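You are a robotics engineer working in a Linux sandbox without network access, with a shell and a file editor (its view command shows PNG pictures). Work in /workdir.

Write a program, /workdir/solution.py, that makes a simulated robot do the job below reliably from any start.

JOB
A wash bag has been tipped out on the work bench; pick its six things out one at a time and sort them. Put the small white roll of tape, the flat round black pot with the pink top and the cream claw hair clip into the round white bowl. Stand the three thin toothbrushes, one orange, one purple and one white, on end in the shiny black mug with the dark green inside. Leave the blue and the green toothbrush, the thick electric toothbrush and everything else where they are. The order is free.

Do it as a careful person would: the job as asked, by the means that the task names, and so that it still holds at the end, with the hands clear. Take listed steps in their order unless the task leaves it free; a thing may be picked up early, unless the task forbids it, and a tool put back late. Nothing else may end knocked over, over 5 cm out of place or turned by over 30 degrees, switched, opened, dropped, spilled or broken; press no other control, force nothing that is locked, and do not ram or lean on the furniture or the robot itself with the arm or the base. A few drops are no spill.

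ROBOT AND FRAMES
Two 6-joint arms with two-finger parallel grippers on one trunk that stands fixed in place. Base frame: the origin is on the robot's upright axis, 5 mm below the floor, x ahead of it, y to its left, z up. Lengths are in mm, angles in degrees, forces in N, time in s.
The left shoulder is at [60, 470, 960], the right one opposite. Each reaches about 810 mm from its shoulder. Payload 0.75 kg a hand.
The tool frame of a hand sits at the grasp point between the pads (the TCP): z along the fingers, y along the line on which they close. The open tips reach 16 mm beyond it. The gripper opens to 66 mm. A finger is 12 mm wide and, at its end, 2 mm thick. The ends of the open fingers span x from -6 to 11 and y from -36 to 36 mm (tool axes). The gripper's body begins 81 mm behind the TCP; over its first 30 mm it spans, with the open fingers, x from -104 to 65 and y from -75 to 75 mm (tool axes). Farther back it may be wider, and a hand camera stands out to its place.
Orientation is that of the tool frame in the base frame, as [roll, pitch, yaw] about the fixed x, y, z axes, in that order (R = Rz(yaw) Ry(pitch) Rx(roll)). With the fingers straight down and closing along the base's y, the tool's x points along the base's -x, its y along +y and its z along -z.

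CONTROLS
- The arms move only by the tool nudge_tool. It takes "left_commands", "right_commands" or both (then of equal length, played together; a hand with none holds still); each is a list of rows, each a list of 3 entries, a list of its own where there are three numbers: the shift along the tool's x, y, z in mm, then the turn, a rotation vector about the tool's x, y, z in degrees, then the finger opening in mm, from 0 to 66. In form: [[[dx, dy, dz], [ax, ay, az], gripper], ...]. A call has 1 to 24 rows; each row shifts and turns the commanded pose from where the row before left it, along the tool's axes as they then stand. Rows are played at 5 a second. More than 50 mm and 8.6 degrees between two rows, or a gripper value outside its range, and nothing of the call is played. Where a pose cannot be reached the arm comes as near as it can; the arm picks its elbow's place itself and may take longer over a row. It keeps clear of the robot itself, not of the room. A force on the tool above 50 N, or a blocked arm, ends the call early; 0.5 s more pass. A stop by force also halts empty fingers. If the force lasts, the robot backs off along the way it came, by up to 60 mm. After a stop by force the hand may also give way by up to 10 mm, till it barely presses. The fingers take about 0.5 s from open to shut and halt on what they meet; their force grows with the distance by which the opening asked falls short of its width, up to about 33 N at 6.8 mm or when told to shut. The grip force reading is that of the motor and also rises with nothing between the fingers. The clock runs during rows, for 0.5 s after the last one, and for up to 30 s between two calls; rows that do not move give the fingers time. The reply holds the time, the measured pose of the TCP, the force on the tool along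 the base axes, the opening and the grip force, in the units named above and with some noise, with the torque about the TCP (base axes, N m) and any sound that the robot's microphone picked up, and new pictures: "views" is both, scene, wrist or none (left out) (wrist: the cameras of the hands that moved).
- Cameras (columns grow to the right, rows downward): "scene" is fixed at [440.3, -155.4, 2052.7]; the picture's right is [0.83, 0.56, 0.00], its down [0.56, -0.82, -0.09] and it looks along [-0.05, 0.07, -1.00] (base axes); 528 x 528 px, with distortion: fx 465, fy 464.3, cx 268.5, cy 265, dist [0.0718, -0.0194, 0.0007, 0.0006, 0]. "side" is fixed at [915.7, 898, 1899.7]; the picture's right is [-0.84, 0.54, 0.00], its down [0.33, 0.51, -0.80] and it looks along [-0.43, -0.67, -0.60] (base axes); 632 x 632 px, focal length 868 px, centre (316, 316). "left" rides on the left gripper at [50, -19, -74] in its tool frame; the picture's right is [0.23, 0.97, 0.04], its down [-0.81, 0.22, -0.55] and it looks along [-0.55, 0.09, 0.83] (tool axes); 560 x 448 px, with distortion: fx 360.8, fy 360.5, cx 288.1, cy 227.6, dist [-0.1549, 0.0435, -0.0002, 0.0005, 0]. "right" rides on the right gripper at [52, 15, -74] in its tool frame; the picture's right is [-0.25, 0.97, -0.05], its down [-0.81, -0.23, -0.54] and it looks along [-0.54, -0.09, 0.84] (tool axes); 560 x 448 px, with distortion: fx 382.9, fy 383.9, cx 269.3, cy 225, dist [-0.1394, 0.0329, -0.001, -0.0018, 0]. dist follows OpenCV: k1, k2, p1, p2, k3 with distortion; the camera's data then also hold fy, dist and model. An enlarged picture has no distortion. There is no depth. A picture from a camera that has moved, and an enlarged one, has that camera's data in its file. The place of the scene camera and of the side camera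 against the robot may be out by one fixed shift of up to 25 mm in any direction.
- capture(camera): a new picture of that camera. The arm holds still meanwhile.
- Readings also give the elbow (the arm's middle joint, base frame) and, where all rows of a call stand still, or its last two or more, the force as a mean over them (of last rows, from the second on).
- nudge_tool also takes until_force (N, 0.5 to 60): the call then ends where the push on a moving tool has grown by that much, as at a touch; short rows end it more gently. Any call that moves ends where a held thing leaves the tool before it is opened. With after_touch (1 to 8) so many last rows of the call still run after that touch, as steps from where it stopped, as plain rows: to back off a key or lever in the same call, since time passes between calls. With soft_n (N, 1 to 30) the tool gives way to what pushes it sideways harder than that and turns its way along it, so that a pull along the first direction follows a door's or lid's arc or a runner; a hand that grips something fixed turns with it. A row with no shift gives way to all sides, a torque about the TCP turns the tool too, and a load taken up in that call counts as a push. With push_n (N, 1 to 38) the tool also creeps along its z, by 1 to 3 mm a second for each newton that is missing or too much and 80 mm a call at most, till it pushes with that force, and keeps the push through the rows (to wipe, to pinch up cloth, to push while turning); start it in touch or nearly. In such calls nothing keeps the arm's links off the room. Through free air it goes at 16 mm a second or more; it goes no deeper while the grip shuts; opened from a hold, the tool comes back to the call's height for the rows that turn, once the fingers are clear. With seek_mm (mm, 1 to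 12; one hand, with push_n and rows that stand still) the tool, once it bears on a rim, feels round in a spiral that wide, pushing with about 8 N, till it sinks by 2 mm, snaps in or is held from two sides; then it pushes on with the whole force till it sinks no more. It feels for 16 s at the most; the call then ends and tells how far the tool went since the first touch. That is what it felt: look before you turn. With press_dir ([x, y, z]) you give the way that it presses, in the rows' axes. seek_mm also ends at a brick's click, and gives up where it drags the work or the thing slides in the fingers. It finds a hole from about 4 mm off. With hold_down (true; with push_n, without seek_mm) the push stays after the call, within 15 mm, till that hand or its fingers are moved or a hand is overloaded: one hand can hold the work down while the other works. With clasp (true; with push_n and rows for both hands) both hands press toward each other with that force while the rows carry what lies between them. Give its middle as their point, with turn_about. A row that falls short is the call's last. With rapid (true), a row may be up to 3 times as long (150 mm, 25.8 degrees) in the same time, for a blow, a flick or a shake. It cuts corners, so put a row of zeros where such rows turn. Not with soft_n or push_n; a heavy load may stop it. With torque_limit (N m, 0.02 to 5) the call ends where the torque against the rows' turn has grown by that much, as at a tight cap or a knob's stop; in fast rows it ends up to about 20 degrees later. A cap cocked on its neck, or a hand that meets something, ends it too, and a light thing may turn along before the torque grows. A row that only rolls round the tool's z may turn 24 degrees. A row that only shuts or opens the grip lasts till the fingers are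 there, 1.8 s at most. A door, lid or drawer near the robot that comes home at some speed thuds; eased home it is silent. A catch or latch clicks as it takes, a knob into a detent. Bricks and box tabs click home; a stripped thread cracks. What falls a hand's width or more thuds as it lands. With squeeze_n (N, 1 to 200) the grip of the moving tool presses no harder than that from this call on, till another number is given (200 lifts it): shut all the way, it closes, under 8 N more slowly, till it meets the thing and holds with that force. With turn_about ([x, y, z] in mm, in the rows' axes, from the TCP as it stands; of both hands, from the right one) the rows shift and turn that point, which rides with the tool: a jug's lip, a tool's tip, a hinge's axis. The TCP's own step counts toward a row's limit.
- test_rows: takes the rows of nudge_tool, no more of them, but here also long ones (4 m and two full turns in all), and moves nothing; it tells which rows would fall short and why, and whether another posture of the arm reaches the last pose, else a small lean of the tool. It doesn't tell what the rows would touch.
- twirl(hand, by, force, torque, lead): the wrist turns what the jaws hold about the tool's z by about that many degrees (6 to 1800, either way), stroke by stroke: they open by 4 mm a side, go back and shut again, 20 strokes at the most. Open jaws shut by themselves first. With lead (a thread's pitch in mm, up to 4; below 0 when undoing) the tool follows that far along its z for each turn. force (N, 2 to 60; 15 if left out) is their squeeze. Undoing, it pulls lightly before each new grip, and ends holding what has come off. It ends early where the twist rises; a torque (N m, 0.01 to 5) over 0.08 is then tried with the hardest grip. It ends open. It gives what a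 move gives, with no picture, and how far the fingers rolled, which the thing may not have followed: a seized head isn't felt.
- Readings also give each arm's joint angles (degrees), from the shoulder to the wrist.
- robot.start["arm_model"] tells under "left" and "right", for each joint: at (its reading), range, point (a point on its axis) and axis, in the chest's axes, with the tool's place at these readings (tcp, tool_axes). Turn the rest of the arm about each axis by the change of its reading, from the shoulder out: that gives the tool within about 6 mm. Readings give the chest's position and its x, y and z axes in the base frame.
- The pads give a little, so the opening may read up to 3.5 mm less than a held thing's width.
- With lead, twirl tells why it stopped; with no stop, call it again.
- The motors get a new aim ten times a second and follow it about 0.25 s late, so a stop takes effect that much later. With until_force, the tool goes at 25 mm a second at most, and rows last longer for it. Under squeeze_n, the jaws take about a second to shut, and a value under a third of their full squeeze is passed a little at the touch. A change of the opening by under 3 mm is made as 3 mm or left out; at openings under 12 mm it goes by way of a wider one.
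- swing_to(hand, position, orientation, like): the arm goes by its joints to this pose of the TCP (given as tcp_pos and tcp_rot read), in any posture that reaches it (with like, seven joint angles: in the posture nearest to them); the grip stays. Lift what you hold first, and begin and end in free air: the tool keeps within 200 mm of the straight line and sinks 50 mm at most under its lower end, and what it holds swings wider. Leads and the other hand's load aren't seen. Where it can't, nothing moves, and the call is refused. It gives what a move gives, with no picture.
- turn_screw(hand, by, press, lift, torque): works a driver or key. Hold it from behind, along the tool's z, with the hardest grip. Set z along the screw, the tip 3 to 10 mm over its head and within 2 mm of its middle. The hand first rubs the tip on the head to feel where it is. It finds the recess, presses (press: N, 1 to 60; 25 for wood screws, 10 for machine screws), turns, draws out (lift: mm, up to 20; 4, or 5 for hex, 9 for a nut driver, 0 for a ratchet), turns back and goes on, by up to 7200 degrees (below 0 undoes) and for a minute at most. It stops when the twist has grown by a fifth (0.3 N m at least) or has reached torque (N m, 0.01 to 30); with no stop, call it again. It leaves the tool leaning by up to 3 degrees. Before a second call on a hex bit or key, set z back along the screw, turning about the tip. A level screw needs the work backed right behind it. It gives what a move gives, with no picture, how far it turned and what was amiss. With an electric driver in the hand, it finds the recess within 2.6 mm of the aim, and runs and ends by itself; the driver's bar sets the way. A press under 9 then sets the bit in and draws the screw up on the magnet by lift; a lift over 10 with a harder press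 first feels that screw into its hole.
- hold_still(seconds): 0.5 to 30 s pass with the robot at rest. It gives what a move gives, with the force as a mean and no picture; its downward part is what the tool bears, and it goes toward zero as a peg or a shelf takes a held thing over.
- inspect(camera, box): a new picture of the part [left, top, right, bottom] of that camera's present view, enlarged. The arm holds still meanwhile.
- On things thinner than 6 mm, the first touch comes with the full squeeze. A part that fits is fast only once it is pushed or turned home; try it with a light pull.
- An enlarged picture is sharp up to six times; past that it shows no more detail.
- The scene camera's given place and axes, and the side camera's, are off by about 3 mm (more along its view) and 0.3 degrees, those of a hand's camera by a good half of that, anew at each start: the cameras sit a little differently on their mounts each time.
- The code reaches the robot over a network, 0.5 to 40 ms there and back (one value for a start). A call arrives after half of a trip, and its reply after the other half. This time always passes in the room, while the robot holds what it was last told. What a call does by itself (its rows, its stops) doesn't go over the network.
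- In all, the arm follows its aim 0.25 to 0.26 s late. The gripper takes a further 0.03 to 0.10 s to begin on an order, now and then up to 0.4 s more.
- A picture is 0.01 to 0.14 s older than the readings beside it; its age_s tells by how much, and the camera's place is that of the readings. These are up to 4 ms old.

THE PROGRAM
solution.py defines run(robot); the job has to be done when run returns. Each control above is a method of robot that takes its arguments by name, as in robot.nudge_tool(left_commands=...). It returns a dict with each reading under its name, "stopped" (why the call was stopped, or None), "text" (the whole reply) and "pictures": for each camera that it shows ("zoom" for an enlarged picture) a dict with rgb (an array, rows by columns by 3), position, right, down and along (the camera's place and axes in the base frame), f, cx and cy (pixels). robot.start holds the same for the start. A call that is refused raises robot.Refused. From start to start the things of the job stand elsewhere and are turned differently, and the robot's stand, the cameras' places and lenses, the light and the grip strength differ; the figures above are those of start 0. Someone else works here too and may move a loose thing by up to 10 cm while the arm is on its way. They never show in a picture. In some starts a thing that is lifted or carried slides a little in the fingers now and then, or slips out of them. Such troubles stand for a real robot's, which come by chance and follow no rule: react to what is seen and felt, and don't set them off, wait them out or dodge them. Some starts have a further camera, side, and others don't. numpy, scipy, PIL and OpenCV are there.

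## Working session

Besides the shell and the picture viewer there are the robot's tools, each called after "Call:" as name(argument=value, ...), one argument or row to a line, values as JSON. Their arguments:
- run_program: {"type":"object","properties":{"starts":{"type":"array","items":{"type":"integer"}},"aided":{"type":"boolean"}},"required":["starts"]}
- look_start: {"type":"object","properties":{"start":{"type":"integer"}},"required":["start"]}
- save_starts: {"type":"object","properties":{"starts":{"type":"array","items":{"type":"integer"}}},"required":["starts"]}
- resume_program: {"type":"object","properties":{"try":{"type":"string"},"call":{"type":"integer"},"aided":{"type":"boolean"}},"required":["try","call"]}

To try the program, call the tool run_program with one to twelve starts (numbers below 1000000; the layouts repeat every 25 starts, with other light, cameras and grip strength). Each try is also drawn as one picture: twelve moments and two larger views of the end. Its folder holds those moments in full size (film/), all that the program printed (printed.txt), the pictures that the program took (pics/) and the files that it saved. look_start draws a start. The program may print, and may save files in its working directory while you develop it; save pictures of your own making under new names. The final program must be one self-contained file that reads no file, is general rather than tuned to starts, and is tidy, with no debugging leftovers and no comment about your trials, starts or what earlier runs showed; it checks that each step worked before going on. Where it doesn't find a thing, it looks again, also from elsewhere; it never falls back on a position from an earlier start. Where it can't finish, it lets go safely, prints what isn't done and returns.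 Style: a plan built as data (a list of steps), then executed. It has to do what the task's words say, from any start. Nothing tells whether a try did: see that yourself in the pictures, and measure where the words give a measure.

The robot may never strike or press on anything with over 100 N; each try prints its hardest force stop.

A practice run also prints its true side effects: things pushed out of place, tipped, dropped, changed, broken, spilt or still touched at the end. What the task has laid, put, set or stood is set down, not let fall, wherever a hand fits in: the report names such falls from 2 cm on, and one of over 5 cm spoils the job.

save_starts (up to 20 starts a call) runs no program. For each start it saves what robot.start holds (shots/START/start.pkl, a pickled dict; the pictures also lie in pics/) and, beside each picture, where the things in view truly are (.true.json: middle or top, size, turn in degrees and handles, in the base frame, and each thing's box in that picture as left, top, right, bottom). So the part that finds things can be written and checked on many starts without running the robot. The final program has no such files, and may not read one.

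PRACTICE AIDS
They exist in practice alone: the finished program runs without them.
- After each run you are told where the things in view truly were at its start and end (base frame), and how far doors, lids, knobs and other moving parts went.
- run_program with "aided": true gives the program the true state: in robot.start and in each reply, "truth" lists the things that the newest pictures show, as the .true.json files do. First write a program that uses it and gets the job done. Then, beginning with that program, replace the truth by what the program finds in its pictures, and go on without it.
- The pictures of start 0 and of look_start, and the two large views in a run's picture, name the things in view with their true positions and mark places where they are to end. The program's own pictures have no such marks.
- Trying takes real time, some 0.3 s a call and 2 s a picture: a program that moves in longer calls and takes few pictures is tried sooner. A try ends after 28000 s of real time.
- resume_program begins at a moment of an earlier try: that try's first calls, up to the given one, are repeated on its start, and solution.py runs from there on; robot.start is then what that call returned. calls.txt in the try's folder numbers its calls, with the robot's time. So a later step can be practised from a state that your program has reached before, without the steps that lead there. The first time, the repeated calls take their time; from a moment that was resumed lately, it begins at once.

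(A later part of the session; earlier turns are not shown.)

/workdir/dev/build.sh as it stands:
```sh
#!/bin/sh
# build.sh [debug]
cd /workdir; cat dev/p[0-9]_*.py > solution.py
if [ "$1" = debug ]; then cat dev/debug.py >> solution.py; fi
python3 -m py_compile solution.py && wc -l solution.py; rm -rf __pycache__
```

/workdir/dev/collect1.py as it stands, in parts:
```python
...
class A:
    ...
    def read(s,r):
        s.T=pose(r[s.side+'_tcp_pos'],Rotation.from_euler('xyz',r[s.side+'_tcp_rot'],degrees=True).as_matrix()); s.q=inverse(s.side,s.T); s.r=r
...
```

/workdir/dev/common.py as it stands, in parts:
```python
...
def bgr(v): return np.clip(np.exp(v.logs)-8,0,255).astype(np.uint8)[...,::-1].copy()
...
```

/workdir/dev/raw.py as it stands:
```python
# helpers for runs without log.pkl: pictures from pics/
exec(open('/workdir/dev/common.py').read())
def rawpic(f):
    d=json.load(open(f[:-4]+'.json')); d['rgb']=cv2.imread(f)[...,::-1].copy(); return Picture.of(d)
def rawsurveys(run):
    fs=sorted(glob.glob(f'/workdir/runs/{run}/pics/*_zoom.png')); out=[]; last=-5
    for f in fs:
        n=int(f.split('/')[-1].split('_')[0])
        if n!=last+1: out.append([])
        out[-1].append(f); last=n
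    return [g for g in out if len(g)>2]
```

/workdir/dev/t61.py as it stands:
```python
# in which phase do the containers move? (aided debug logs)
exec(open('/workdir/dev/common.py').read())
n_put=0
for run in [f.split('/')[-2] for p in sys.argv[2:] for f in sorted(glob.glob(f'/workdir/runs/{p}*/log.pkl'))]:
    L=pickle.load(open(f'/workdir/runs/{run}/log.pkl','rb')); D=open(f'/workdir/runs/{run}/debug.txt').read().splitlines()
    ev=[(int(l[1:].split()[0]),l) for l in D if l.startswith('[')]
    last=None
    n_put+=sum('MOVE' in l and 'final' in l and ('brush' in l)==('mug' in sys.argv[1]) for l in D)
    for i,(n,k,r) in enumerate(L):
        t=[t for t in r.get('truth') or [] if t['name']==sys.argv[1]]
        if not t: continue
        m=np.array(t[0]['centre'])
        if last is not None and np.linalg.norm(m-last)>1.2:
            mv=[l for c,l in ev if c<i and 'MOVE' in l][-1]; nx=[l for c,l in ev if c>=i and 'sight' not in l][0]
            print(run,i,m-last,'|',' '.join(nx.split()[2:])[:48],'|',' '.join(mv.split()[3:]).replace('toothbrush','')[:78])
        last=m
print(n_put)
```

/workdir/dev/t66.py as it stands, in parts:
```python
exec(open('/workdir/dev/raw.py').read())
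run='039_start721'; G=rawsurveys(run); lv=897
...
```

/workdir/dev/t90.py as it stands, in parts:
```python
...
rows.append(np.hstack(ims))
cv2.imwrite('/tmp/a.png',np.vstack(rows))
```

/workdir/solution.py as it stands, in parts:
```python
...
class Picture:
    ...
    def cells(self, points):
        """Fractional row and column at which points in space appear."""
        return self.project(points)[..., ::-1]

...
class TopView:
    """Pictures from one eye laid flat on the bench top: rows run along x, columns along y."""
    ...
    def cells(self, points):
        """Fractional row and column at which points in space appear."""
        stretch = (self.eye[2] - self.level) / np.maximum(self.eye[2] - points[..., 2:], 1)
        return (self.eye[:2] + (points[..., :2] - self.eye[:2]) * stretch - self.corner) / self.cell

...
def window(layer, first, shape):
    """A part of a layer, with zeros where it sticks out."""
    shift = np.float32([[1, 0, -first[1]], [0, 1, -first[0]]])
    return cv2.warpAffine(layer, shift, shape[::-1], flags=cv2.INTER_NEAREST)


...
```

```bash
cd /workdir && export OMP_NUM_THREADS=1; grep -B12 "STOPPED" runs/052_start1007/debug.txt | cut -c1-170; python dev/t61.py 'washing bowl' 052 051; python dev/t61.py 'tooth mug' 052; grep -B9 "STOPPED" runs/051_start616/debug.txt | cut -c1-170; grep -B3 "no longer" runs/052_*/debug.txt | grep snapped | cut -c1-170
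```

```text
[138 221s] sight left True 0.91 [ 0.1 -1.1  0.1  0.  -0.  -0.1]
[138 221s]   snapped clip [0.  0.4 0. ] 0.91 vis 0.92 was 0.89
[140 223s]   creep 15 miss [-0.6  0.4 -0.6] turn [ 0.6  1.2 -0.1]
[141 224s]   creep 4 miss [-0.1 -0.3  3.1] turn [-0.8  0.3 -0.1]
[141 224s]   creep 0 miss [-0.1 -0.3 -0.9] turn [-0.8  0.3 -0.1]
[142 226s]   grip 0 -> 27.5
[146 232s] sight left True 0.69 [ 0.5 -0.9 -0.6  0.2  0.2 -0. ]
[146 232s]   snapped bowl [-0.1  0.2  0. ] 0.98 vis 0.48 was 0.98
[148 234s]   creep 66 miss [ 0.3 -1.6 -3.8] turn [ 4.4  7.8 -0.9]
[149 235s]   creep 50 miss [ 0.8 -1.   1.4] turn [ 2.9  5.3 -0.8]
[150 236s]   creep 30 miss [-0.  -0.2  1.3] turn [ 1.6  3.  -0.6]
[151 236s]   creep 10 miss [-0.2 -0.1 -1.1] turn [ 0.4  0.9 -0.1]
[152 238s] STOPPED stopped in row 1 (left hand): the held thing left the tool; the commanded pose is now the measured one
052_start1007 154 [-19.  -1.   0.] | grip 57 -> 57.0 | clip left final cost 2.5 3.3s grasp [ 7.3 0. 34.3] [-0.16, 0.0, -0.99] open 57
052_start1013 45 [1. 4. 0.] | creep 0 miss [0.7 1.3 5.4] turn [ 0.8 -0.4 0.1] | tape right final cost 5.2 7.4s grasp [0. 0. 9.6] [0.5, -0.0, -0.87] open 52 q 
052_start616 174 [-2. -1.  0.] | creep 10 miss [-0.3 0. -1. ] turn [ 0.2 0.9 -0.1 | clip left final cost 2.1 2.3s grasp [ 7.3 0. 34.5] [-0.31, 0.0, -0.95] open 57
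052_start616 175 [ 2. -6.  0.] | creep 0 miss [-0.6 0.5 -3.4] turn [-0.2 0.2 0. ] | clip left final cost 2.1 2.3s grasp [ 7.3 0. 34.5] [-0.31, 0.0, -0.95] open 57
051_start513 104 [ 1. -1.  0.] | creep 0 miss [ 1. -2. -6.4] turn [-0.1 0.7 -0.2] | clip right final cost 3.2 2.9s grasp [ 6.2 0. 29.4] [-0.16, 0.0, -0.99] open 5
051_start513 105 [ 1. -1.  0.] | creep 0 miss [-0.3 -2.2 -5.2] turn [-0.1 0.8 -0. | clip right final cost 3.2 2.9s grasp [ 6.2 0. 29.4] [-0.16, 0.0, -0.99] open 5
051_start616 78 [-1. -1.  0.] | grip 58 -> 57.6 | tape left final cost 2.1 6.3s grasp [0. 0. 9.3] [0.25, 0.07, -0.97] open 58 q 
051_start616 174 [-9.  8.  0.] | grip 57 -> 57.2 | clip left final cost 2.0 2.6s grasp [ 7.4 0. 34.8] [-0.16, 0.0, -0.99] open 57
051_start706 142 [-1.  2.  0.] | creep 0 miss [ 1. 0.2 -0.2] turn [ 0.8 -0.4 0. ] | clip left final cost 2.3 3.5s grasp [ 7.1 0. 33.7] [0.0, 0.0, -1.0] open 57 q 
37
052_start1007 183 [1. 1. 0.] | grip 25 -> 25.5 | orange  right final cost 2.3 5.3s grasp [20.5 0. 8.9] [-0.16, -0.17, -0.97] op
052_start1007 214 [-1.  1.  0.] | grip 23 -> 23.0 | purple  right final cost 2.9 1.5s grasp [32.9 0. 8. ] [-0.0, -0.17, -0.98] ope
052_start1007 265 [3. 1. 0.] | creep 10 miss [ 0.7 -1. -0. ] turn [-1.1 0.2 -0. | white  right final cost 6.4 3.8s grasp [32.9 0. 7.9] [-0.45, 0.0, -0.89] open 
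052_start1007 266 [3. 1. 0.] | creep 0 miss [ 0.2 -1.1 1.1] turn [-1.1 -0.8 -0. | white  right final cost 6.4 3.8s grasp [32.9 0. 7.9] [-0.45, 0.0, -0.89] open 
052_start616 312 [ 2. -1.  0.] | creep 50 miss [ 0.2 -0.7 -0.7] turn [-0.5 5.6 -2 | white  right final cost 8.4 6.1s grasp [20.9 0. 10. ] [-0.45, 0.15, -0.88] ope
052_start616 314 [ 2. -4.  0.] | creep 0 miss [-0.1 0.5 -0.6] turn [ 0.7 0.5 -0.1 | white  right final cost 8.4 6.1s grasp [20.9 0. 10. ] [-0.45, 0.15, -0.88] ope
052_start616 315 [-1. -1.  0.] | grip 26 -> 25.6 | white  right final cost 8.4 6.1s grasp [20.9 0. 10. ] [-0.45, 0.15, -0.88] ope
20
[158 249s]   creep 4 miss [ 1.6 -1.4  2.3] turn [-1.1 -0.1  0.1]
[161 251s]   creep 0 miss [-0.1  0.3  3.7] turn [-1.2 -0.1  0.1]
[162 254s]   grip 0 -> 21.6
[167 265s] sight left True 0.61 [ 1.1  1.6 -0.9 -0.3  0.  -0.2]
[167 265s]   snapped bowl [-0.2 -0.2  0. ] 0.98 vis 0.39 was 0.97
[168 267s]   creep 67 miss [ 0.2  0.7 -2.5] turn [3.4 7.6 2.2]
[169 268s]   creep 50 miss [0.8 0.4 2.1] turn [2.  4.9 1.6]
[170 269s]   creep 30 miss [ 0.7 -0.6  2.1] turn [0.5 2.6 1.3]
[171 270s]   creep 10 miss [-0.8 -0.3 -2.5] turn [0.1 1.2 0.8]
[172 272s] STOPPED stopped in row 1 (left hand): the held thing left the tool; the commanded pose is now the measured one
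runs/052_start1013/debug.txt-[178 295s]   snapped white toothbrush [-2.  0.  0.] 0.14 vis 0.55 was 0.11
runs/052_start616/debug.txt-[284 438s]   snapped white toothbrush [-0.2 -0.5  0. ] 0.06 vis 0.87 was 0.05
```

```bash
cd /workdir && sh dev/build.sh && awk 'length>120' solution.py; python -m pyflakes solution.py 2>&1 | head -3; python -c "import ast;ast.parse(open('solution.py').read())"; grep -n -i "debug\|truth\|open(" solution.py; mkdir -p dev/v48 && cp dev/p[1-7]_*.py dev/v48/; ls runs shots | grep -E "(start|^)8[0-9][0-9]$"
```

```text
1610 solution.py
python3.13: No module named pyflakes
```

Call:
run_program(
  starts=[800,801,802,803,804],
)

```text
start 800: the program ran to its end; ended at 495 s after 329 calls; force stops 0; side effects: none; picture: runs/053_start800/film.png
truly, at the start (base frame, mm): tape roll middle [510.0, -60.0, 926.0], turned 83.0 degrees; washing bowl middle [537.0, 234.0, 941.0], turned -5.0 degrees; gel pot middle [418.0, -39.0, 920.0], turned 81.0 degrees; hair clip middle [477.0, -240.0, 930.0], turned 162.0 degrees; toothbrush middle [566.0, -97.0, 919.0], turned 82.0 degrees; tooth mug middle [502.0, -413.0, 964.0], turned -167.0 degrees; toothbrush middle [595.0, -116.0, 919.0], turned -95.0 degrees; toothbrush middle [486.0, -77.0, 919.0], turned 84.0 degrees; cleaning cloth middle [521.0, 527.0, 914.0], its own corners [[613.0, 449.0, 914.0], [599.0, 614.0, 914.0], [434.0, 603.0, 914.0], [448.0, 438.0, 915.0]], 100% lying open; fifth hair clip jaw middle [483.0, -228.0, 930.0], turned to -0.0 degrees (shut 0.0, open 45.0); saline bottle cap middle [649.0, -193.0, 1014.0], turned -41.0 degrees; folded glasses middle [584.0, 710.0, 933.0], turned -105.0 degrees; saline bottle middle [649.0, -193.0, 965.0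], turned -41.0 degrees
truly, at the end (base frame, mm): tape roll middle [548.0, 251.0, 924.0], turned 77.0 degrees; washing bowl middle [537.0, 234.0, 941.0], turned -5.0 degrees; gel pot middle [536.0, 213.0, 934.0], turned 67.0 degrees; hair clip middle [539.0, 252.0, 952.0], turned 179.0 degrees; toothbrush middle [490.0, -391.0, 999.0], turned 146.0 degrees; tooth mug middle [501.0, -412.0, 964.0], turned -166.0 degrees; toothbrush middle [515.0, -394.0, 1000.0], turned 87.0 degrees; toothbrush middle [475.0, -404.0, 999.0], turned 150.0 degrees; second monday morning lid middle [345.0, -813.0, 933.0], turned to -0.0 degrees (shut 0.0, open 115.0); cleaning cloth middle [521.0, 527.0, 914.0], its own corners [[613.0, 449.0, 914.0], [599.0, 614.0, 914.0], [434.0, 603.0, 914.0], [448.0, 438.0, 915.0]], 100% lying open; second tuesday morning lid middle [344.0, -841.0, 933.0], turned to -0.0 degrees (shut 0.0, open 115.0); second wednesday morning lid middle [343.0, -869.0, 933.0], turned to -0.0 degrees (shut 0.0, open 115.0); second thursday morning lid middle [343.0, -897.0, 933.0], turned to -0.0 degrees (shut 0.0, open 115.0); morning pill organiser middle [346.0, -897.0, 921.0], turned -91.0 degrees; second friday morning lid middle [342.0, -925.0, 933.0], turned to -0.0 degrees (shut 0.0, open 115.0)
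truly, parts that move: fifth hair clip jaw turns from 0 (shut) to 45 (open) degrees: -0 at the start, -0 to -0 on the way, -0 at the end; second monday morning lid turns from 0 (shut) to 115 (open) degrees: -0 at the start, -0 to -0 on the way, -0 at the end; second tuesday morning lid turns from 0 (shut) to 115 (open) degrees: -0 at the start, -0 to -0 on the way, -0 at the end; second wednesday morning lid turns from 0 (shut) to 115 (open) degrees: -0 at the start, -0 to -0 on the way, -0 at the end; pill crusher lever turns from -75 (shut) to 0 (open) degrees: -75 at the start, -75 to -75 on the way, -75 at the end; battery tester slider slides from 0 (shut) to 15 (open) mm: -0 at the start, -0 to -0 on the way, -0 at the end; dental drawer slides from 0 (shut) to 348 (open) mm: 0 at the start, 0 to 0 on the way, 0 at the end; second thursday morning lid turns from 0 (shut) to 115 (open) degrees: -0 at the start, -0 to -0 on the way, -0 at the end
stopped in row 7 (right hand): the held thing left the tool; the commanded pose is now the measured one

start 801: the program ran to its end; ended at 379 s after 241 calls; force stops 0; side effects: none; picture: runs/053_start801/film.png
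truly, at the start (base frame, mm): tape roll middle [449.0, 78.0, 829.0], turned 95.0 degrees; washing bowl middle [384.0, 279.0, 845.0], turned 65.0 degrees; gel pot middle [344.0, -12.0, 825.0], turned 69.0 degrees; hair clip middle [348.0, -78.0, 835.0], turned 7.0 degrees; toothbrush middle [594.0, -14.0, 824.0], turned -2.0 degrees; tooth mug middle [504.0, -154.0, 865.0], turned 127.0 degrees; toothbrush middle [475.0, 68.0, 824.0], turned 95.0 degrees; toothbrush middle [428.0, 59.0, 824.0], turned 111.0 degrees; fifth hair clip jaw middle [347.0, -91.0, 835.0], turned to -0.0 degrees (shut 0.0, open 45.0); saline bottle cap middle [638.0, -94.0, 908.0], turned -64.0 degrees; battery tester slider middle [585.0, 48.0, 844.0], slid to -0.0 (shut 0.0, open 13.0); battery tester middle [562.0, 78.0, 831.0], turned -80.0 degrees; saline bottle middle [638.0, -94.0, 865.0], turned -64.0 degrees
truly, at the end (base frame, mm): tape roll middle [379.0, 278.0, 829.0], turned -145.0 degrees; washing bowl middle [384.0, 279.0, 845.0], turned 65.0 degrees; gel pot middle [381.0, 279.0, 845.0], turned 64.0 degrees; hair clip middle [361.0, 254.0, 867.0], turned 171.0 degrees; toothbrush middle [524.0, -161.0, 897.0], turned -55.0 degrees; tooth mug middle [504.0, -154.0, 865.0], turned 127.0 degrees; toothbrush middle [479.0, -173.0, 907.0], turned -120.0 degrees; toothbrush middle [492.0, -175.0, 896.0], turned -111.0 degrees; second monday morning lid middle [409.0, -604.0, 837.0], turned to -0.0 degrees (shut 0.0, open 115.0); second tuesday morning lid middle [413.0, -630.0, 837.0], turned to -0.0 degrees (shut 0.0, open 115.0); second wednesday morning lid middle [416.0, -656.0, 837.0], turned to -0.0 degrees (shut 0.0, open 115.0); second thursday morning lid middle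 [420.0, -682.0, 837.0], turned to -0.0 degrees (shut 0.0, open 115.0); second friday morning lid middle [423.0, -708.0, 837.0], turned to -0.0 degrees (shut 0.0, open 115.0); morning pill organiser middle [423.0, -681.0, 827.0], turned -82.0 degrees; second saturday morning lid middle [427.0, -734.0, 837.0], turned to -0.0 degrees (shut 0.0, open 115.0); second sunday morning lid middle [430.0, -760.0, 837.0], turned to -0.0 degrees (shut 0.0, open 115.0)
truly, parts that move: fifth hair clip jaw turns from 0 (shut) to 45 (open) degrees: -0 at the start, -0 to 40.1 on the way, -0 at the end; battery tester slider slides from 0 (shut) to 13 (open) mm: -0 at the start, -0 to -0 on the way, -0 at the end; second monday morning lid turns from 0 (shut) to 115 (open) degrees: -0 at the start, -0 to -0 on the way, -0 at the end; second tuesday morning lid turns from 0 (shut) to 115 (open) degrees: -0 at the start, -0 to -0 on the way, -0 at the end; second wednesday morning lid turns from 0 (shut) to 115 (open) degrees: -0 at the start, -0 to -0 on the way, -0 at the end; second thursday morning lid turns from 0 (shut) to 115 (open) degrees: -0 at the start, -0 to -0 on the way, -0 at the end; second friday morning lid turns from 0 (shut) to 115 (open) degrees: -0 at the start, -0 to -0 on the way, -0 at the end; second saturday morning lid turns from 0 (shut) to 115 (open) degrees: -0 at the start, -0 to -0 on the way, -0 at the end

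start 802: the program ran to its end; ended at 416 s after 316 calls; force stops 0; side effects: none; picture: runs/053_start802/film.png
truly, at the start (base frame, mm): tape roll middle [535.0, -143.0, 922.0], turned 88.0 degrees; washing bowl middle [527.0, 112.0, 934.0], turned -139.0 degrees; gel pot middle [431.0, -134.0, 913.0], turned -155.0 degrees; hair clip middle [401.0, -265.0, 924.0], turned -57.0 degrees; toothbrush middle [584.0, -176.0, 912.0], turned 90.0 degrees; tooth mug middle [536.0, -503.0, 957.0], turned 62.0 degrees; toothbrush middle [550.0, -169.0, 912.0], turned 88.0 degrees; toothbrush middle [510.0, -169.0, 912.0], turned 84.0 degrees; fifth hair clip jaw middle [389.0, -271.0, 923.0], turned to -0.0 degrees (shut 0.0, open 45.0); cleaning cloth middle [506.0, 445.0, 907.0], its own corners [[603.0, 373.0, 907.0], [578.0, 536.0, 907.0], [414.0, 515.0, 907.0], [439.0, 351.0, 908.0]], 100% lying open; folded glasses middle [558.0, 631.0, 926.0], turned -102.0 degrees
truly, at the end (base frame, mm): tape roll middle [538.0, 94.0, 916.0], turned 173.0 degrees; washing bowl middle [527.0, 112.0, 934.0], turned -139.0 degrees; gel pot middle [533.0, 132.0, 926.0], turned -130.0 degrees; hair clip middle [506.0, 94.0, 944.0], turned -103.0 degrees; toothbrush middle [562.0, -491.0, 996.0], turned 69.0 degrees; tooth mug middle [536.0, -502.0, 957.0], turned 62.0 degrees; toothbrush middle [518.0, -486.0, 992.0], turned 110.0 degrees; toothbrush middle [538.0, -477.0, 992.0], turned 118.0 degrees; cleaning cloth middle [506.0, 445.0, 907.0], its own corners [[603.0, 373.0, 907.0], [578.0, 536.0, 907.0], [414.0, 515.0, 907.0], [439.0, 351.0, 908.0]], 100% lying open; folded glasses middle [558.0, 631.0, 926.0], turned -102.0 degrees; second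 monday morning lid middle [419.0, -904.0, 926.0], turned to -0.0 degrees (shut 0.0, open 115.0)
truly, parts that move: fifth hair clip jaw turns from 0 (shut) to 45 (open) degrees: -0 at the start, -0 to -0 on the way, -0 at the end; second monday morning lid turns from 0 (shut) to 115 (open) degrees: -0 at the start, -0 to -0 on the way, -0 at the end; battery tester slider slides from 0 (shut) to 15 (open) mm: -0 at the start, -0 to -0 on the way, -0 at the end; pill crusher lever turns from -75 (shut) to 0 (open) degrees: -75 at the start, -75 to -75 on the way, -75 at the end; dental drawer slides from 0 (shut) to 348 (open) mm: 0 at the start, 0 to 0 on the way, 0 at the end
the white toothbrush is no longer where it was

start 803: the program ran to its end; ended at 422 s after 286 calls; force stops 0; side effects: none; picture: runs/053_start803/film.png
truly, at the start (base frame, mm): tape roll middle [497.0, -129.0, 913.0], turned 87.0 degrees; washing bowl middle [507.0, 187.0, 928.0], turned 87.0 degrees; gel pot middle [377.0, -69.0, 905.0], turned 162.0 degrees; hair clip middle [382.0, -295.0, 916.0], turned 91.0 degrees; toothbrush middle [552.0, -282.0, 903.0], turned 92.0 degrees; tooth mug middle [475.0, -427.0, 947.0], turned -29.0 degrees; toothbrush middle [517.0, -162.0, 903.0], turned 84.0 degrees; toothbrush middle [470.0, -157.0, 903.0], turned 82.0 degrees; fifth hair clip jaw middle [398.0, -297.0, 916.0], turned to -0.0 degrees (shut 0.0, open 45.0); cleaning cloth middle [483.0, 448.0, 898.0], its own corners [[576.0, 375.0, 898.0], [556.0, 536.0, 898.0], [395.0, 519.0, 898.0], [415.0, 358.0, 899.0]], 100% lying open; folded glasses middle [538.0, 629.0, 916.0], turned -103.0 degrees
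truly, at the end (base frame, mm): tape roll middle [507.0, 157.0, 908.0], turned 87.0 degrees; washing bowl middle [508.0, 184.0, 928.0], turned 86.0 degrees; gel pot middle [509.0, 205.0, 917.0], turned -27.0 degrees; hair clip middle [508.0, 165.0, 937.0], turned -1.0 degrees; toothbrush middle [502.0, -419.0, 986.0], turned -31.0 degrees; tooth mug middle [475.0, -427.0, 947.0], turned -29.0 degrees; toothbrush middle [490.0, -446.0, 982.0], turned -85.0 degrees; toothbrush middle [468.0, -450.0, 982.0], turned -75.0 degrees; cleaning cloth middle [483.0, 448.0, 898.0], its own corners [[576.0, 375.0, 898.0], [556.0, 536.0, 898.0], [395.0, 519.0, 898.0], [415.0, 358.0, 899.0]], 100% lying open; folded glasses middle [538.0, 629.0, 916.0], turned -103.0 degrees; second tuesday morning lid middle [365.0, -900.0, 916.0], turned to -0.0 degrees (shut 0.0, open 115.0); tablet middle [589.0, -663.0, 902.0], turned -109.0 degrees; tablet middle [600.0, -631.0, 902.0], turned -109.0 degrees; tablet middle [611.0, -598.0, 902.0], turned -109.0 degrees; second wednesday morning lid middle [365.0, -927.0, 916.0], turned to -0.0 degrees (shut 0.0, open 115.0)
truly, parts that move: fifth hair clip jaw turns from 0 (shut) to 45 (open) degrees: -0 at the start, -0 to 3.9 on the way, -0 at the end; battery tester slider slides from 0 (shut) to 14 (open) mm: -0 at the start, -0 to -0 on the way, -0 at the end; pill crusher lever turns from -75 (shut) to 0 (open) degrees: -75 at the start, -75 to -75 on the way, -75 at the end; second monday morning lid turns from 0 (shut) to 115 (open) degrees: -0 at the start, -0 to -0 on the way, -0 at the end; second tuesday morning lid turns from 0 (shut) to 115 (open) degrees: -0 at the start, -0 to -0 on the way, -0 at the end; nebuliser power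 switch turns from -11 (shut) to 11 (open) degrees: -11 at the start, -11 to -11 on the way, -11 at the end; second wednesday morning lid turns from 0 (shut) to 115 (open) degrees: -0 at the start, -0 to -0 on the way, -0 at the end

start 804: the program ran to its end; ended at 355 s after 222 calls; force stops 0; side effects: none; picture: runs/053_start804/film.png
truly, at the start (base frame, mm): tape roll middle [435.0, -23.0, 849.0], turned 84.0 degrees; washing bowl middle [422.0, 193.0, 864.0], turned -24.0 degrees; gel pot middle [349.0, 20.0, 842.0], turned -164.0 degrees; hair clip middle [375.0, -202.0, 852.0], turned -162.0 degrees; toothbrush middle [492.0, -88.0, 840.0], turned 79.0 degrees; tooth mug middle [452.0, -303.0, 881.0], turned 176.0 degrees; toothbrush middle [450.0, -42.0, 840.0], turned 84.0 degrees; toothbrush middle [414.0, -51.0, 840.0], turned 85.0 degrees; fifth hair clip jaw middle [373.0, -188.0, 852.0], turned to -0.0 degrees (shut 0.0, open 45.0); saline bottle cap middle [580.0, -182.0, 938.0], turned -154.0 degrees; saline bottle middle [580.0, -182.0, 887.0], turned -154.0 degrees; rechargeable battery middle [567.0, 118.0, 843.0], turned -82.0 degrees; rechargeable battery middle [594.0, 121.0, 843.0], turned -82.0 degrees; pill crusher lever middle [649.0, -351.0, 926.0], turned to -75.0 degrees (shut -75.0, open 0.0); battery tray middle [606.0, 124.0, 840.0], turned -82.0 degrees; battery tester middle [610.0, -34.0, 847.0], turned -94.0 degrees
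truly, at the end (base frame, mm): tape roll middle [412.0, 170.0, 846.0], turned -20.0 degrees; washing bowl middle [421.0, 192.0, 864.0], turned -24.0 degrees; gel pot middle [423.0, 212.0, 854.0], turned -170.0 degrees; hair clip middle [403.0, 167.0, 878.0], turned -124.0 degrees; toothbrush middle [470.0, -318.0, 915.0], turned -74.0 degrees; tooth mug middle [451.0, -303.0, 881.0], turned 176.0 degrees; toothbrush middle [457.0, -322.0, 910.0], turned -73.0 degrees; toothbrush middle [447.0, -323.0, 913.0], turned -78.0 degrees; second monday morning lid middle [279.0, -718.0, 852.0], turned to -0.0 degrees (shut 0.0, open 115.0); second tuesday morning lid middle [279.0, -743.0, 852.0], turned to -0.0 degrees (shut 0.0, open 115.0); second wednesday morning lid middle [278.0, -769.0, 852.0], turned to -0.0 degrees (shut 0.0, open 115.0); cleaning cloth middle [446.0, 520.0, 836.0], its own corners [[530.0, 448.0, 836.0], [518.0, 600.0, 836.0], [366.0, 590.0, 835.0], [378.0, 438.0, 836.0]], 100% lying open; second thursday morning lid middle [277.0, -795.0, 852.0], turned to -0.0 degrees (shut 0.0, open 115.0); morning pill organiser middle [280.0, -795.0, 842.0], turned -92.0 degrees; tablet middle [492.0, -529.0, 839.0], turned -139.0 degrees; second friday morning lid middle [277.0, -820.0, 852.0], turned to -0.0 degrees (shut 0.0, open 115.0)
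truly, parts that move: fifth hair clip jaw turns from 0 (shut) to 45 (open) degrees: -0 at the start, -0 to -0 on the way, -0 at the end; pill crusher lever turns from -75 (shut) to 0 (open) degrees: -75 at the start, -75 to -75 on the way, -75 at the end; battery tester slider slides from 0 (shut) to 14 (open) mm: -0 at the start, -0 to -0 on the way, -0 at the end; second monday morning lid turns from 0 (shut) to 115 (open) degrees: -0 at the start, -0 to -0 on the way, -0 at the end; second tuesday morning lid turns from 0 (shut) to 115 (open) degrees: -0 at the start, -0 to -0 on the way, -0 at the end; second wednesday morning lid turns from 0 (shut) to 115 (open) degrees: -0 at the start, -0 to -0 on the way, -0 at the end; second thursday morning lid turns from 0 (shut) to 115 (open) degrees: -0 at the start, -0 to -0 on the way, -0 at the end; second friday morning lid turns from 0 (shut) to 115 (open) degrees: -0 at the start, -0 to -0 on the way, -0 at the end
the white toothbrush is no longer where it was
```

```bash
cd /workdir && cat dev/p[1-7]_*.py | cmp - solution.py && md5sum solution.py; ls runs/053_start800 runs/053_start800/film
```

```text
56d050ff0d5c317c5569f22a7858f9a8  solution.py
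runs/053_start800:
calls.txt
film
film.png
pics
printed.txt
solution.py

runs/053_start800/film:
00_0s.png
01_31s.png
02_68s.png
03_106s.png
04_126s.png
05_160s.png
06_196s.png
07_242s.png
08_303s.png
09_380s.png
10_425s.png
11_495s.png
```

Call:
run_program(
  starts=[805,806,807,808,809],
)

```text
start 805: the program ran to its end; ended at 475 s after 322 calls; force stops 0; side effects: hair clip was let fall 3 cm into its place; picture: runs/054_start805/film.png
truly, at the start (base frame, mm): tape roll middle [494.0, 108.0, 923.0], turned 91.0 degrees; washing bowl middle [400.0, 295.0, 938.0], turned -10.0 degrees; gel pot middle [383.0, 149.0, 914.0], turned 155.0 degrees; hair clip middle [424.0, -20.0, 926.0], turned -58.0 degrees; toothbrush middle [573.0, 97.0, 913.0], turned -100.0 degrees; tooth mug middle [519.0, -221.0, 958.0], turned -124.0 degrees; toothbrush middle [513.0, 86.0, 913.0], turned 87.0 degrees; toothbrush middle [478.0, 82.0, 913.0], turned 91.0 degrees; second monday morning lid middle [408.0, -658.0, 926.0], turned to -0.0 degrees (shut 0.0, open 115.0); second tuesday morning lid middle [411.0, -686.0, 926.0], turned to -0.0 degrees (shut 0.0, open 115.0); second wednesday morning lid middle [413.0, -713.0, 926.0], turned to -0.0 degrees (shut 0.0, open 115.0); fifth hair clip jaw middle [409.0, -26.0, 926.0], turned to -0.0 degrees (shut 0.0, open 45.0); second thursday morning lid middle [415.0, -741.0, 926.0], turned to -0.0 degrees (shut 0.0, open 115.0); morning pill organiser middle [418.0, -741.0, 915.0], turned -85.0 degrees; second friday morning lid middle [417.0, -768.0, 926.0], turned to -0.0 degrees (shut 0.0, open 115.0); tablet middle [617.0, -444.0, 912.0], turned -85.0 degrees
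truly, at the end (base frame, mm): tape roll middle [380.0, 313.0, 918.0], turned -37.0 degrees; washing bowl middle [396.0, 296.0, 938.0], turned -10.0 degrees; gel pot middle [380.0, 311.0, 937.0], turned -171.0 degrees; hair clip middle [412.0, 271.0, 927.0], turned -144.0 degrees; toothbrush middle [541.0, -239.0, 996.0], turned 5.0 degrees; tooth mug middle [519.0, -220.0, 958.0], turned -124.0 degrees; toothbrush middle [530.0, -202.0, 991.0], turned 39.0 degrees; toothbrush middle [542.0, -206.0, 994.0], turned 35.0 degrees; second monday morning lid middle [408.0, -658.0, 926.0], turned to -0.0 degrees (shut 0.0, open 115.0); second tuesday morning lid middle [411.0, -686.0, 926.0], turned to -0.0 degrees (shut 0.0, open 115.0); second wednesday morning lid middle [413.0, -713.0, 926.0], turned to -0.0 degrees (shut 0.0, open 115.0); second thursday morning lid middle [415.0, -741.0, 926.0], turned to -0.0 degrees (shut 0.0, open 115.0); cleaning cloth middle [442.0, 694.0, 908.0], its own corners [[541.0, 626.0, 908.0], [510.0, 788.0, 908.0], [347.0, 760.0, 908.0], [378.0, 598.0, 908.0]], 100% lying open; morning pill organiser middle [418.0, -741.0, 915.0], turned -85.0 degrees; second friday morning lid middle [417.0, -768.0, 926.0], turned to -0.0 degrees (shut 0.0, open 115.0); second saturday morning lid middle [420.0, -796.0, 926.0], turned to -0.0 degrees (shut 0.0, open 115.0)
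truly, parts that move: second monday morning lid turns from 0 (shut) to 115 (open) degrees: -0 at the start, -0 to -0 on the way, -0 at the end; second tuesday morning lid turns from 0 (shut) to 115 (open) degrees: -0 at the start, -0 to -0 on the way, -0 at the end; second wednesday morning lid turns from 0 (shut) to 115 (open) degrees: -0 at the start, -0 to -0 on the way, -0 at the end; fifth hair clip jaw turns from 0 (shut) to 45 (open) degrees: -0 at the start, -0 to 45 on the way, -0 at the end; second thursday morning lid turns from 0 (shut) to 115 (open) degrees: -0 at the start, -0 to -0 on the way, -0 at the end; second friday morning lid turns from 0 (shut) to 115 (open) degrees: -0 at the start, -0 to -0 on the way, -0 at the end; second saturday morning lid turns from 0 (shut) to 115 (open) degrees: -0 at the start, -0 to -0 on the way, -0 at the end; pill crusher lever turns from -75 (shut) to 0 (open) degrees: -75 at the start, -75 to -75 on the way, -75 at the end
stopped in row 4 (left hand): the held thing left the tool; the commanded pose is now the measured one

start 806: the program ran to its end; ended at 366 s after 237 calls; force stops 0; side effects: none; picture: runs/054_start806/film.png
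truly, at the start (base frame, mm): tape roll middle [425.0, -84.0, 851.0], turned 91.0 degrees; washing bowl middle [428.0, 214.0, 866.0], turned -51.0 degrees; gel pot middle [362.0, 43.0, 844.0], turned -15.0 degrees; hair clip middle [307.0, -147.0, 855.0], turned 10.0 degrees; toothbrush middle [505.0, -139.0, 842.0], turned -87.0 degrees; tooth mug middle [371.0, -348.0, 883.0], turned 91.0 degrees; toothbrush middle [454.0, -110.0, 842.0], turned 98.0 degrees; toothbrush middle [409.0, -103.0, 842.0], turned 88.0 degrees; fifth hair clip jaw middle [307.0, -162.0, 855.0], turned to -0.0 degrees (shut 0.0, open 45.0); saline bottle cap middle [585.0, -215.0, 933.0], turned -82.0 degrees; saline bottle middle [585.0, -215.0, 886.0], turned -82.0 degrees; rechargeable battery middle [596.0, 52.0, 846.0], turned -76.0 degrees; pill crusher lever middle [634.0, -361.0, 928.0], turned to -75.0 degrees (shut -75.0, open 0.0); rechargeable battery middle [625.0, 60.0, 846.0], turned -76.0 degrees; battery tester middle [644.0, -86.0, 849.0], turned -78.0 degrees; dental drawer middle [448.0, 23.0, 706.0], slid to 0.0 (shut 0.0, open 320.0)
truly, at the end (base frame, mm): tape roll middle [452.0, 214.0, 847.0], turned 158.0 degrees; washing bowl middle [428.0, 211.0, 866.0], turned -51.0 degrees; gel pot middle [411.0, 198.0, 856.0], turned -17.0 degrees; hair clip middle [432.0, 231.0, 870.0], turned 139.0 degrees; toothbrush middle [347.0, -363.0, 917.0], turned -104.0 degrees; tooth mug middle [371.0, -349.0, 883.0], turned 91.0 degrees; toothbrush middle [380.0, -368.0, 916.0], turned -94.0 degrees; toothbrush middle [365.0, -367.0, 914.0], turned -97.0 degrees; cleaning cloth middle [375.0, 456.0, 837.0], its own corners [[467.0, 394.0, 837.0], [437.0, 543.0, 837.0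], [287.0, 517.0, 837.0], [317.0, 367.0, 838.0]], 100% lying open; tablet middle [523.0, -549.0, 841.0], turned -63.0 degrees; tablet middle [536.0, -575.0, 841.0], turned -63.0 degrees; water jug middle [542.0, 383.0, 898.0], turned 48.0 degrees; tablet middle [549.0, -601.0, 841.0], turned -63.0 degrees; tablet dish middle [552.0, -567.0, 840.0], turned -63.0 degrees; tablet middle [555.0, -533.0, 841.0], turned -63.0 degrees; tablet middle [568.0, -559.0, 841.0], turned -63.0 degrees
truly, parts that move: fifth hair clip jaw turns from 0 (shut) to 45 (open) degrees: -0 at the start, -0 to 43.5 on the way, -0 at the end; pill crusher lever turns from -75 (shut) to 0 (open) degrees: -75 at the start, -75 to -75 on the way, -75 at the end; dental drawer slides from 0 (shut) to 320 (open) mm: 0 at the start, 0 to 0 on the way, 0 at the end; battery tester slider slides from 0 (shut) to 14 (open) mm: -0 at the start, -0 to -0 on the way, -0 at the end; second monday morning lid turns from 0 (shut) to 115 (open) degrees: -0 at the start, -0 to -0 on the way, -0 at the end; second tuesday morning lid turns from 0 (shut) to 115 (open) degrees: -0 at the start, -0 to -0 on the way, -0 at the end; second wednesday morning lid turns from 0 (shut) to 115 (open) degrees: -0 at the start, -0 to -0 on the way, -0 at the end; tablet drawer slides from 0 (shut) to 320 (open) mm: 0 at the start, 0 to 0 on the way, 0 at the end

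start 807: the program ran to its end; ended at 469 s after 343 calls; force stops 0; side effects: none; picture: runs/054_start807/film.png
truly, at the start (base frame, mm): tape roll middle [470.0, -87.0, 904.0], turned 93.0 degrees; washing bowl middle [398.0, 242.0, 918.0], turned -116.0 degrees; gel pot middle [341.0, -36.0, 895.0], turned 164.0 degrees; hair clip middle [371.0, -209.0, 906.0], turned 88.0 degrees; toothbrush middle [542.0, -88.0, 894.0], turned 113.0 degrees; tooth mug middle [530.0, -423.0, 938.0], turned 180.0 degrees; toothbrush middle [487.0, -109.0, 894.0], turned 94.0 degrees; toothbrush middle [455.0, -116.0, 894.0], turned 91.0 degrees; fifth hair clip jaw middle [386.0, -211.0, 906.0], turned to -0.0 degrees (shut 0.0, open 45.0); cleaning cloth middle [392.0, 485.0, 889.0], its own corners [[492.0, 423.0, 889.0], [455.0, 580.0, 889.0], [296.0, 545.0, 889.0], [334.0, 387.0, 890.0]], 100% lying open; water jug middle [568.0, 505.0, 949.0], turned 53.0 degrees; folded glasses middle [426.0, 671.0, 907.0], turned -97.0 degrees; saline bottle cap middle [638.0, -265.0, 1000.0], turned -42.0 degrees; saline bottle middle [639.0, -265.0, 946.0], turned -42.0 degrees; scarf ring middle [581.0, 629.0, 894.0], turned 93.0 degrees; comb middle [566.0, 282.0, 888.0], turned -120.0 degrees
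truly, at the end (base frame, mm): tape roll middle [372.0, 266.0, 899.0], turned 156.0 degrees; washing bowl middle [387.0, 249.0, 918.0], turned -114.0 degrees; gel pot middle [381.0, 265.0, 916.0], turned 42.0 degrees; hair clip middle [415.0, 226.0, 916.0], turned -133.0 degrees; toothbrush middle [528.0, -401.0, 972.0], turned 122.0 degrees; tooth mug middle [530.0, -423.0, 938.0], turned 180.0 degrees; toothbrush middle [506.0, -414.0, 970.0], turned 127.0 degrees; toothbrush middle [519.0, -404.0, 968.0], turned 126.0 degrees; cleaning cloth middle [392.0, 485.0, 889.0], its own corners [[492.0, 423.0, 889.0], [455.0, 580.0, 889.0], [296.0, 545.0, 889.0], [334.0, 387.0, 890.0]], 100% lying open; folded glasses middle [426.0, 671.0, 907.0], turned -97.0 degrees; water jug middle [568.0, 505.0, 949.0], turned 53.0 degrees; second monday morning lid middle [421.0, -838.0, 908.0], turned to -0.0 degrees (shut 0.0, open 115.0); scarf ring middle [581.0, 629.0, 894.0], turned 93.0 degrees; second tuesday morning lid middle [424.0, -866.0, 908.0], turned to -0.0 degrees (shut 0.0, open 115.0); fifth hair clip jaw middle [410.0, 231.0, 928.0], turned to -0.0 degrees (shut 0.0, open 45.0); scarf ring middle [574.0, 732.0, 894.0], turned 93.0 degrees
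truly, parts that move: fifth hair clip jaw turns from 0 (shut) to 45 (open) degrees: -0 at the start, -0 to -0 on the way, -0 at the end; second monday morning lid turns from 0 (shut) to 115 (open) degrees: -0 at the start, -0 to -0 on the way, -0 at the end; second tuesday morning lid turns from 0 (shut) to 115 (open) degrees: -0 at the start, -0 to -0 on the way, -0 at the end; pill crusher lever turns from -75 (shut) to 0 (open) degrees: -75 at the start, -75 to -75 on the way, -75 at the end; battery tester slider slides from 0 (shut) to 14 (open) mm: -0 at the start, -0 to -0 on the way, -0 at the end; dental drawer slides from 0 (shut) to 341 (open) mm: -0 at the start, -0 to -0 on the way, -0 at the end; tablet drawer slides from 0 (shut) to 341 (open) mm: 0 at the start, 0 to 0 on the way, 0 at the end; second wednesday morning lid turns from 0 (shut) to 115 (open) degrees: -0 at the start, -0 to -0 on the way, -0 at the end

start 808: the program ran to its end; ended at 486 s after 321 calls; force stops 0; side effects: none; picture: runs/054_start808/film.png
truly, at the start (base frame, mm): tape roll middle [533.0, 38.0, 840.0], turned 96.0 degrees; washing bowl middle [484.0, 309.0, 853.0], turned 76.0 degrees; gel pot middle [421.0, 3.0, 832.0], turned -179.0 degrees; hair clip middle [478.0, -77.0, 843.0], turned -149.0 degrees; toothbrush middle [580.0, 63.0, 830.0], turned 102.0 degrees; tooth mug middle [587.0, -182.0, 871.0], turned -60.0 degrees; toothbrush middle [546.0, 18.0, 830.0], turned 101.0 degrees; toothbrush middle [518.0, 13.0, 830.0], turned 100.0 degrees; fifth hair clip jaw middle [473.0, -64.0, 842.0], turned to -0.0 degrees (shut 0.0, open 45.0)
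truly, at the end (base frame, mm): tape roll middle [482.0, 284.0, 835.0], turned 6.0 degrees; washing bowl middle [484.0, 305.0, 853.0], turned 76.0 degrees; gel pot middle [478.0, 282.0, 852.0], turned -177.0 degrees; hair clip middle [482.0, 327.0, 839.0], turned 6.0 degrees; toothbrush middle [567.0, -166.0, 905.0], turned 101.0 degrees; tooth mug middle [587.0, -182.0, 871.0], turned -60.0 degrees; toothbrush middle [580.0, -164.0, 901.0], turned 101.0 degrees; toothbrush middle [593.0, -161.0, 900.0], turned 101.0 degrees; cleaning cloth middle [437.0, 562.0, 826.0], its own corners [[532.0, 510.0, 826.0], [491.0, 653.0, 826.0], [346.0, 614.0, 826.0], [388.0, 470.0, 827.0]], 100% lying open; second monday morning lid middle [520.0, -657.0, 843.0], turned to -0.0 degrees (shut 0.0, open 115.0); second tuesday morning lid middle [525.0, -683.0, 843.0], turned to -0.0 degrees (shut 0.0, open 115.0); fifth hair clip jaw middle [480.0, 330.0, 853.0], turned to -0.0 degrees (shut 0.0, open 45.0); second wednesday morning lid middle [529.0, -708.0, 843.0], turned to -0.0 degrees (shut 0.0, open 115.0)
truly, parts that move: fifth hair clip jaw turns from 0 (shut) to 45 (open) degrees: -0 at the start, -0 to 45 on the way, -0 at the end; second monday morning lid turns from 0 (shut) to 115 (open) degrees: -0 at the start, -0 to -0 on the way, -0 at the end; second tuesday morning lid turns from 0 (shut) to 115 (open) degrees: -0 at the start, -0 to -0 on the way, -0 at the end; second wednesday morning lid turns from 0 (shut) to 115 (open) degrees: -0 at the start, -0 to -0 on the way, -0 at the end; pill crusher lever turns from -75 (shut) to 0 (open) degrees: -75 at the start, -75 to -75 on the way, -75 at the end; dental drawer slides from 0 (shut) to 315 (open) mm: 0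 at the start, 0 to 0 on the way, 0 at the end; battery tester slider slides from 0 (shut) to 13 (open) mm: -0 at the start, -0 to -0 on the way, -0 at the end; tablet drawer slides from 0 (shut) to 315 (open) mm: 0 at the start, 0 to 0 on the way, 0 at the end

start 809: the program ran to its end; ended at 392 s after 290 calls; force stops 0; side effects: none; picture: runs/054_start809/film.png
truly, at the start (base frame, mm): tape roll middle [452.0, -74.0, 923.0], turned 49.0 degrees; washing bowl middle [398.0, 143.0, 939.0], turned 148.0 degrees; gel pot middle [368.0, -44.0, 915.0], turned 11.0 degrees; hair clip middle [339.0, -123.0, 927.0], turned 162.0 degrees; toothbrush middle [516.0, -108.0, 913.0], turned 84.0 degrees; tooth mug middle [420.0, -441.0, 957.0], turned 44.0 degrees; toothbrush middle [481.0, -120.0, 913.0], turned 89.0 degrees; toothbrush middle [444.0, -132.0, 913.0], turned 97.0 degrees; fifth hair clip jaw middle [346.0, -108.0, 926.0], turned to -0.0 degrees (shut 0.0, open 45.0); cleaning cloth middle [433.0, 490.0, 908.0], its own corners [[530.0, 419.0, 908.0], [504.0, 581.0, 908.0], [341.0, 558.0, 908.0], [367.0, 396.0, 908.0]], 100% lying open; folded glasses middle [482.0, 675.0, 926.0], turned -101.0 degrees; pill crusher lever middle [623.0, -385.0, 1005.0], turned to -75.0 degrees (shut -75.0, open 0.0)
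truly, at the end (base frame, mm): tape roll middle [427.0, 143.0, 918.0], turned -163.0 degrees; washing bowl middle [404.0, 144.0, 939.0], turned 149.0 degrees; gel pot middle [424.0, 145.0, 936.0], turned 67.0 degrees; hair clip middle [369.0, 133.0, 952.0], turned 59.0 degrees; toothbrush middle [398.0, -426.0, 994.0], turned 103.0 degrees; tooth mug middle [420.0, -441.0, 957.0], turned 44.0 degrees; toothbrush middle [429.0, -420.0, 992.0], turned 40.0 degrees; toothbrush middle [444.0, -433.0, 994.0], turned 26.0 degrees; cleaning cloth middle [433.0, 490.0, 908.0], its own corners [[530.0, 419.0, 908.0], [504.0, 581.0, 908.0], [341.0, 558.0, 908.0], [367.0, 396.0, 908.0]], 100% lying open; folded glasses middle [482.0, 675.0, 926.0], turned -101.0 degrees; second monday morning lid middle [358.0, -850.0, 926.0], turned to -0.0 degrees (shut 0.0, open 115.0); second tuesday morning lid middle [359.0, -878.0, 926.0], turned to -0.0 degrees (shut 0.0, open 115.0); second wednesday morning lid middle [360.0, -906.0, 926.0], turned to -0.0 degrees (shut 0.0, open 115.0); pill crusher lever middle [623.0, -385.0, 1005.0], turned to -75.0 degrees (shut -75.0, open 0.0); tablet middle [613.0, -613.0, 912.0], turned -125.0 degrees
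truly, parts that move: fifth hair clip jaw turns from 0 (shut) to 45 (open) degrees: -0 at the start, -0 to -0 on the way, -0 at the end; pill crusher lever turns from -75 (shut) to 0 (open) degrees: -75 at the start, -75 to -75 on the way, -75 at the end; second monday morning lid turns from 0 (shut) to 115 (open) degrees: -0 at the start, -0 to -0 on the way, -0 at the end; second tuesday morning lid turns from 0 (shut) to 115 (open) degrees: -0 at the start, -0 to -0 on the way, -0 at the end; battery tester slider slides from 0 (shut) to 15 (open) mm: -0 at the start, -0 to -0 on the way, -0 at the end; second wednesday morning lid turns from 0 (shut) to 115 (open) degrees: -0 at the start, -0 to -0 on the way, -0 at the end
```

```bash
cd /workdir && export OMP_NUM_THREADS=1; md5sum solution.py runs/05[34]_*/solution.py | awk '{print $1}' | uniq -c; cat > dev/t91.py <<'EOF'
exec(open('/workdir/dev/raw.py').read())
E={800:(912,537,234,501,-412),801:(817,384,279,504,-154),802:(905,527,112,536,-502),803:(896,508,184,475,-427),804:(833,421,192,451,-303),805:(906,396,296,519,-220),806:(835,428,211,371,-349),807:(887,387,249,530,-423),808:(823,484,305,587,-182),809:(906,404,144,420,-441)}
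cols=[]
for s,(lv,bx,by,mx,my) in E.items():
    run=glob.glob(f'/workdir/runs/05[34]_start{s}')[0].split('/')[-1]
    v=TopView([rawpic(f) for f in rawsurveys(run)[-1]],lv,((100,-800),(800,600))); im=bgr(v)
    c=[window(im,v.cells(np.array([x,y,lv+h],float))-125,(250,250)) for x,y,h in ((bx,by,55),(mx,my,120))]
    c=np.vstack(c); cv2.putText(c,str(s),(5,22),0,.7,(255,255,255),2); cols.append(c)
cv2.imwrite('/tmp/a.png',np.vstack([np.hstack(cols[:5]),np.hstack(cols[5:])]))
EOF
python dev/t91.py; grep -n -i "left the tool\|stopped" runs/053_start800/calls.txt runs/054_start805/calls.txt | head -3; sed -n 1,3p runs/053_start800/calls.txt
```

```text
     11 56d050ff0d5c317c5569f22a7858f9a8
1 1.4 s nudge_tool
2 4.2 s nudge_tool
3 4.2 s inspect
```

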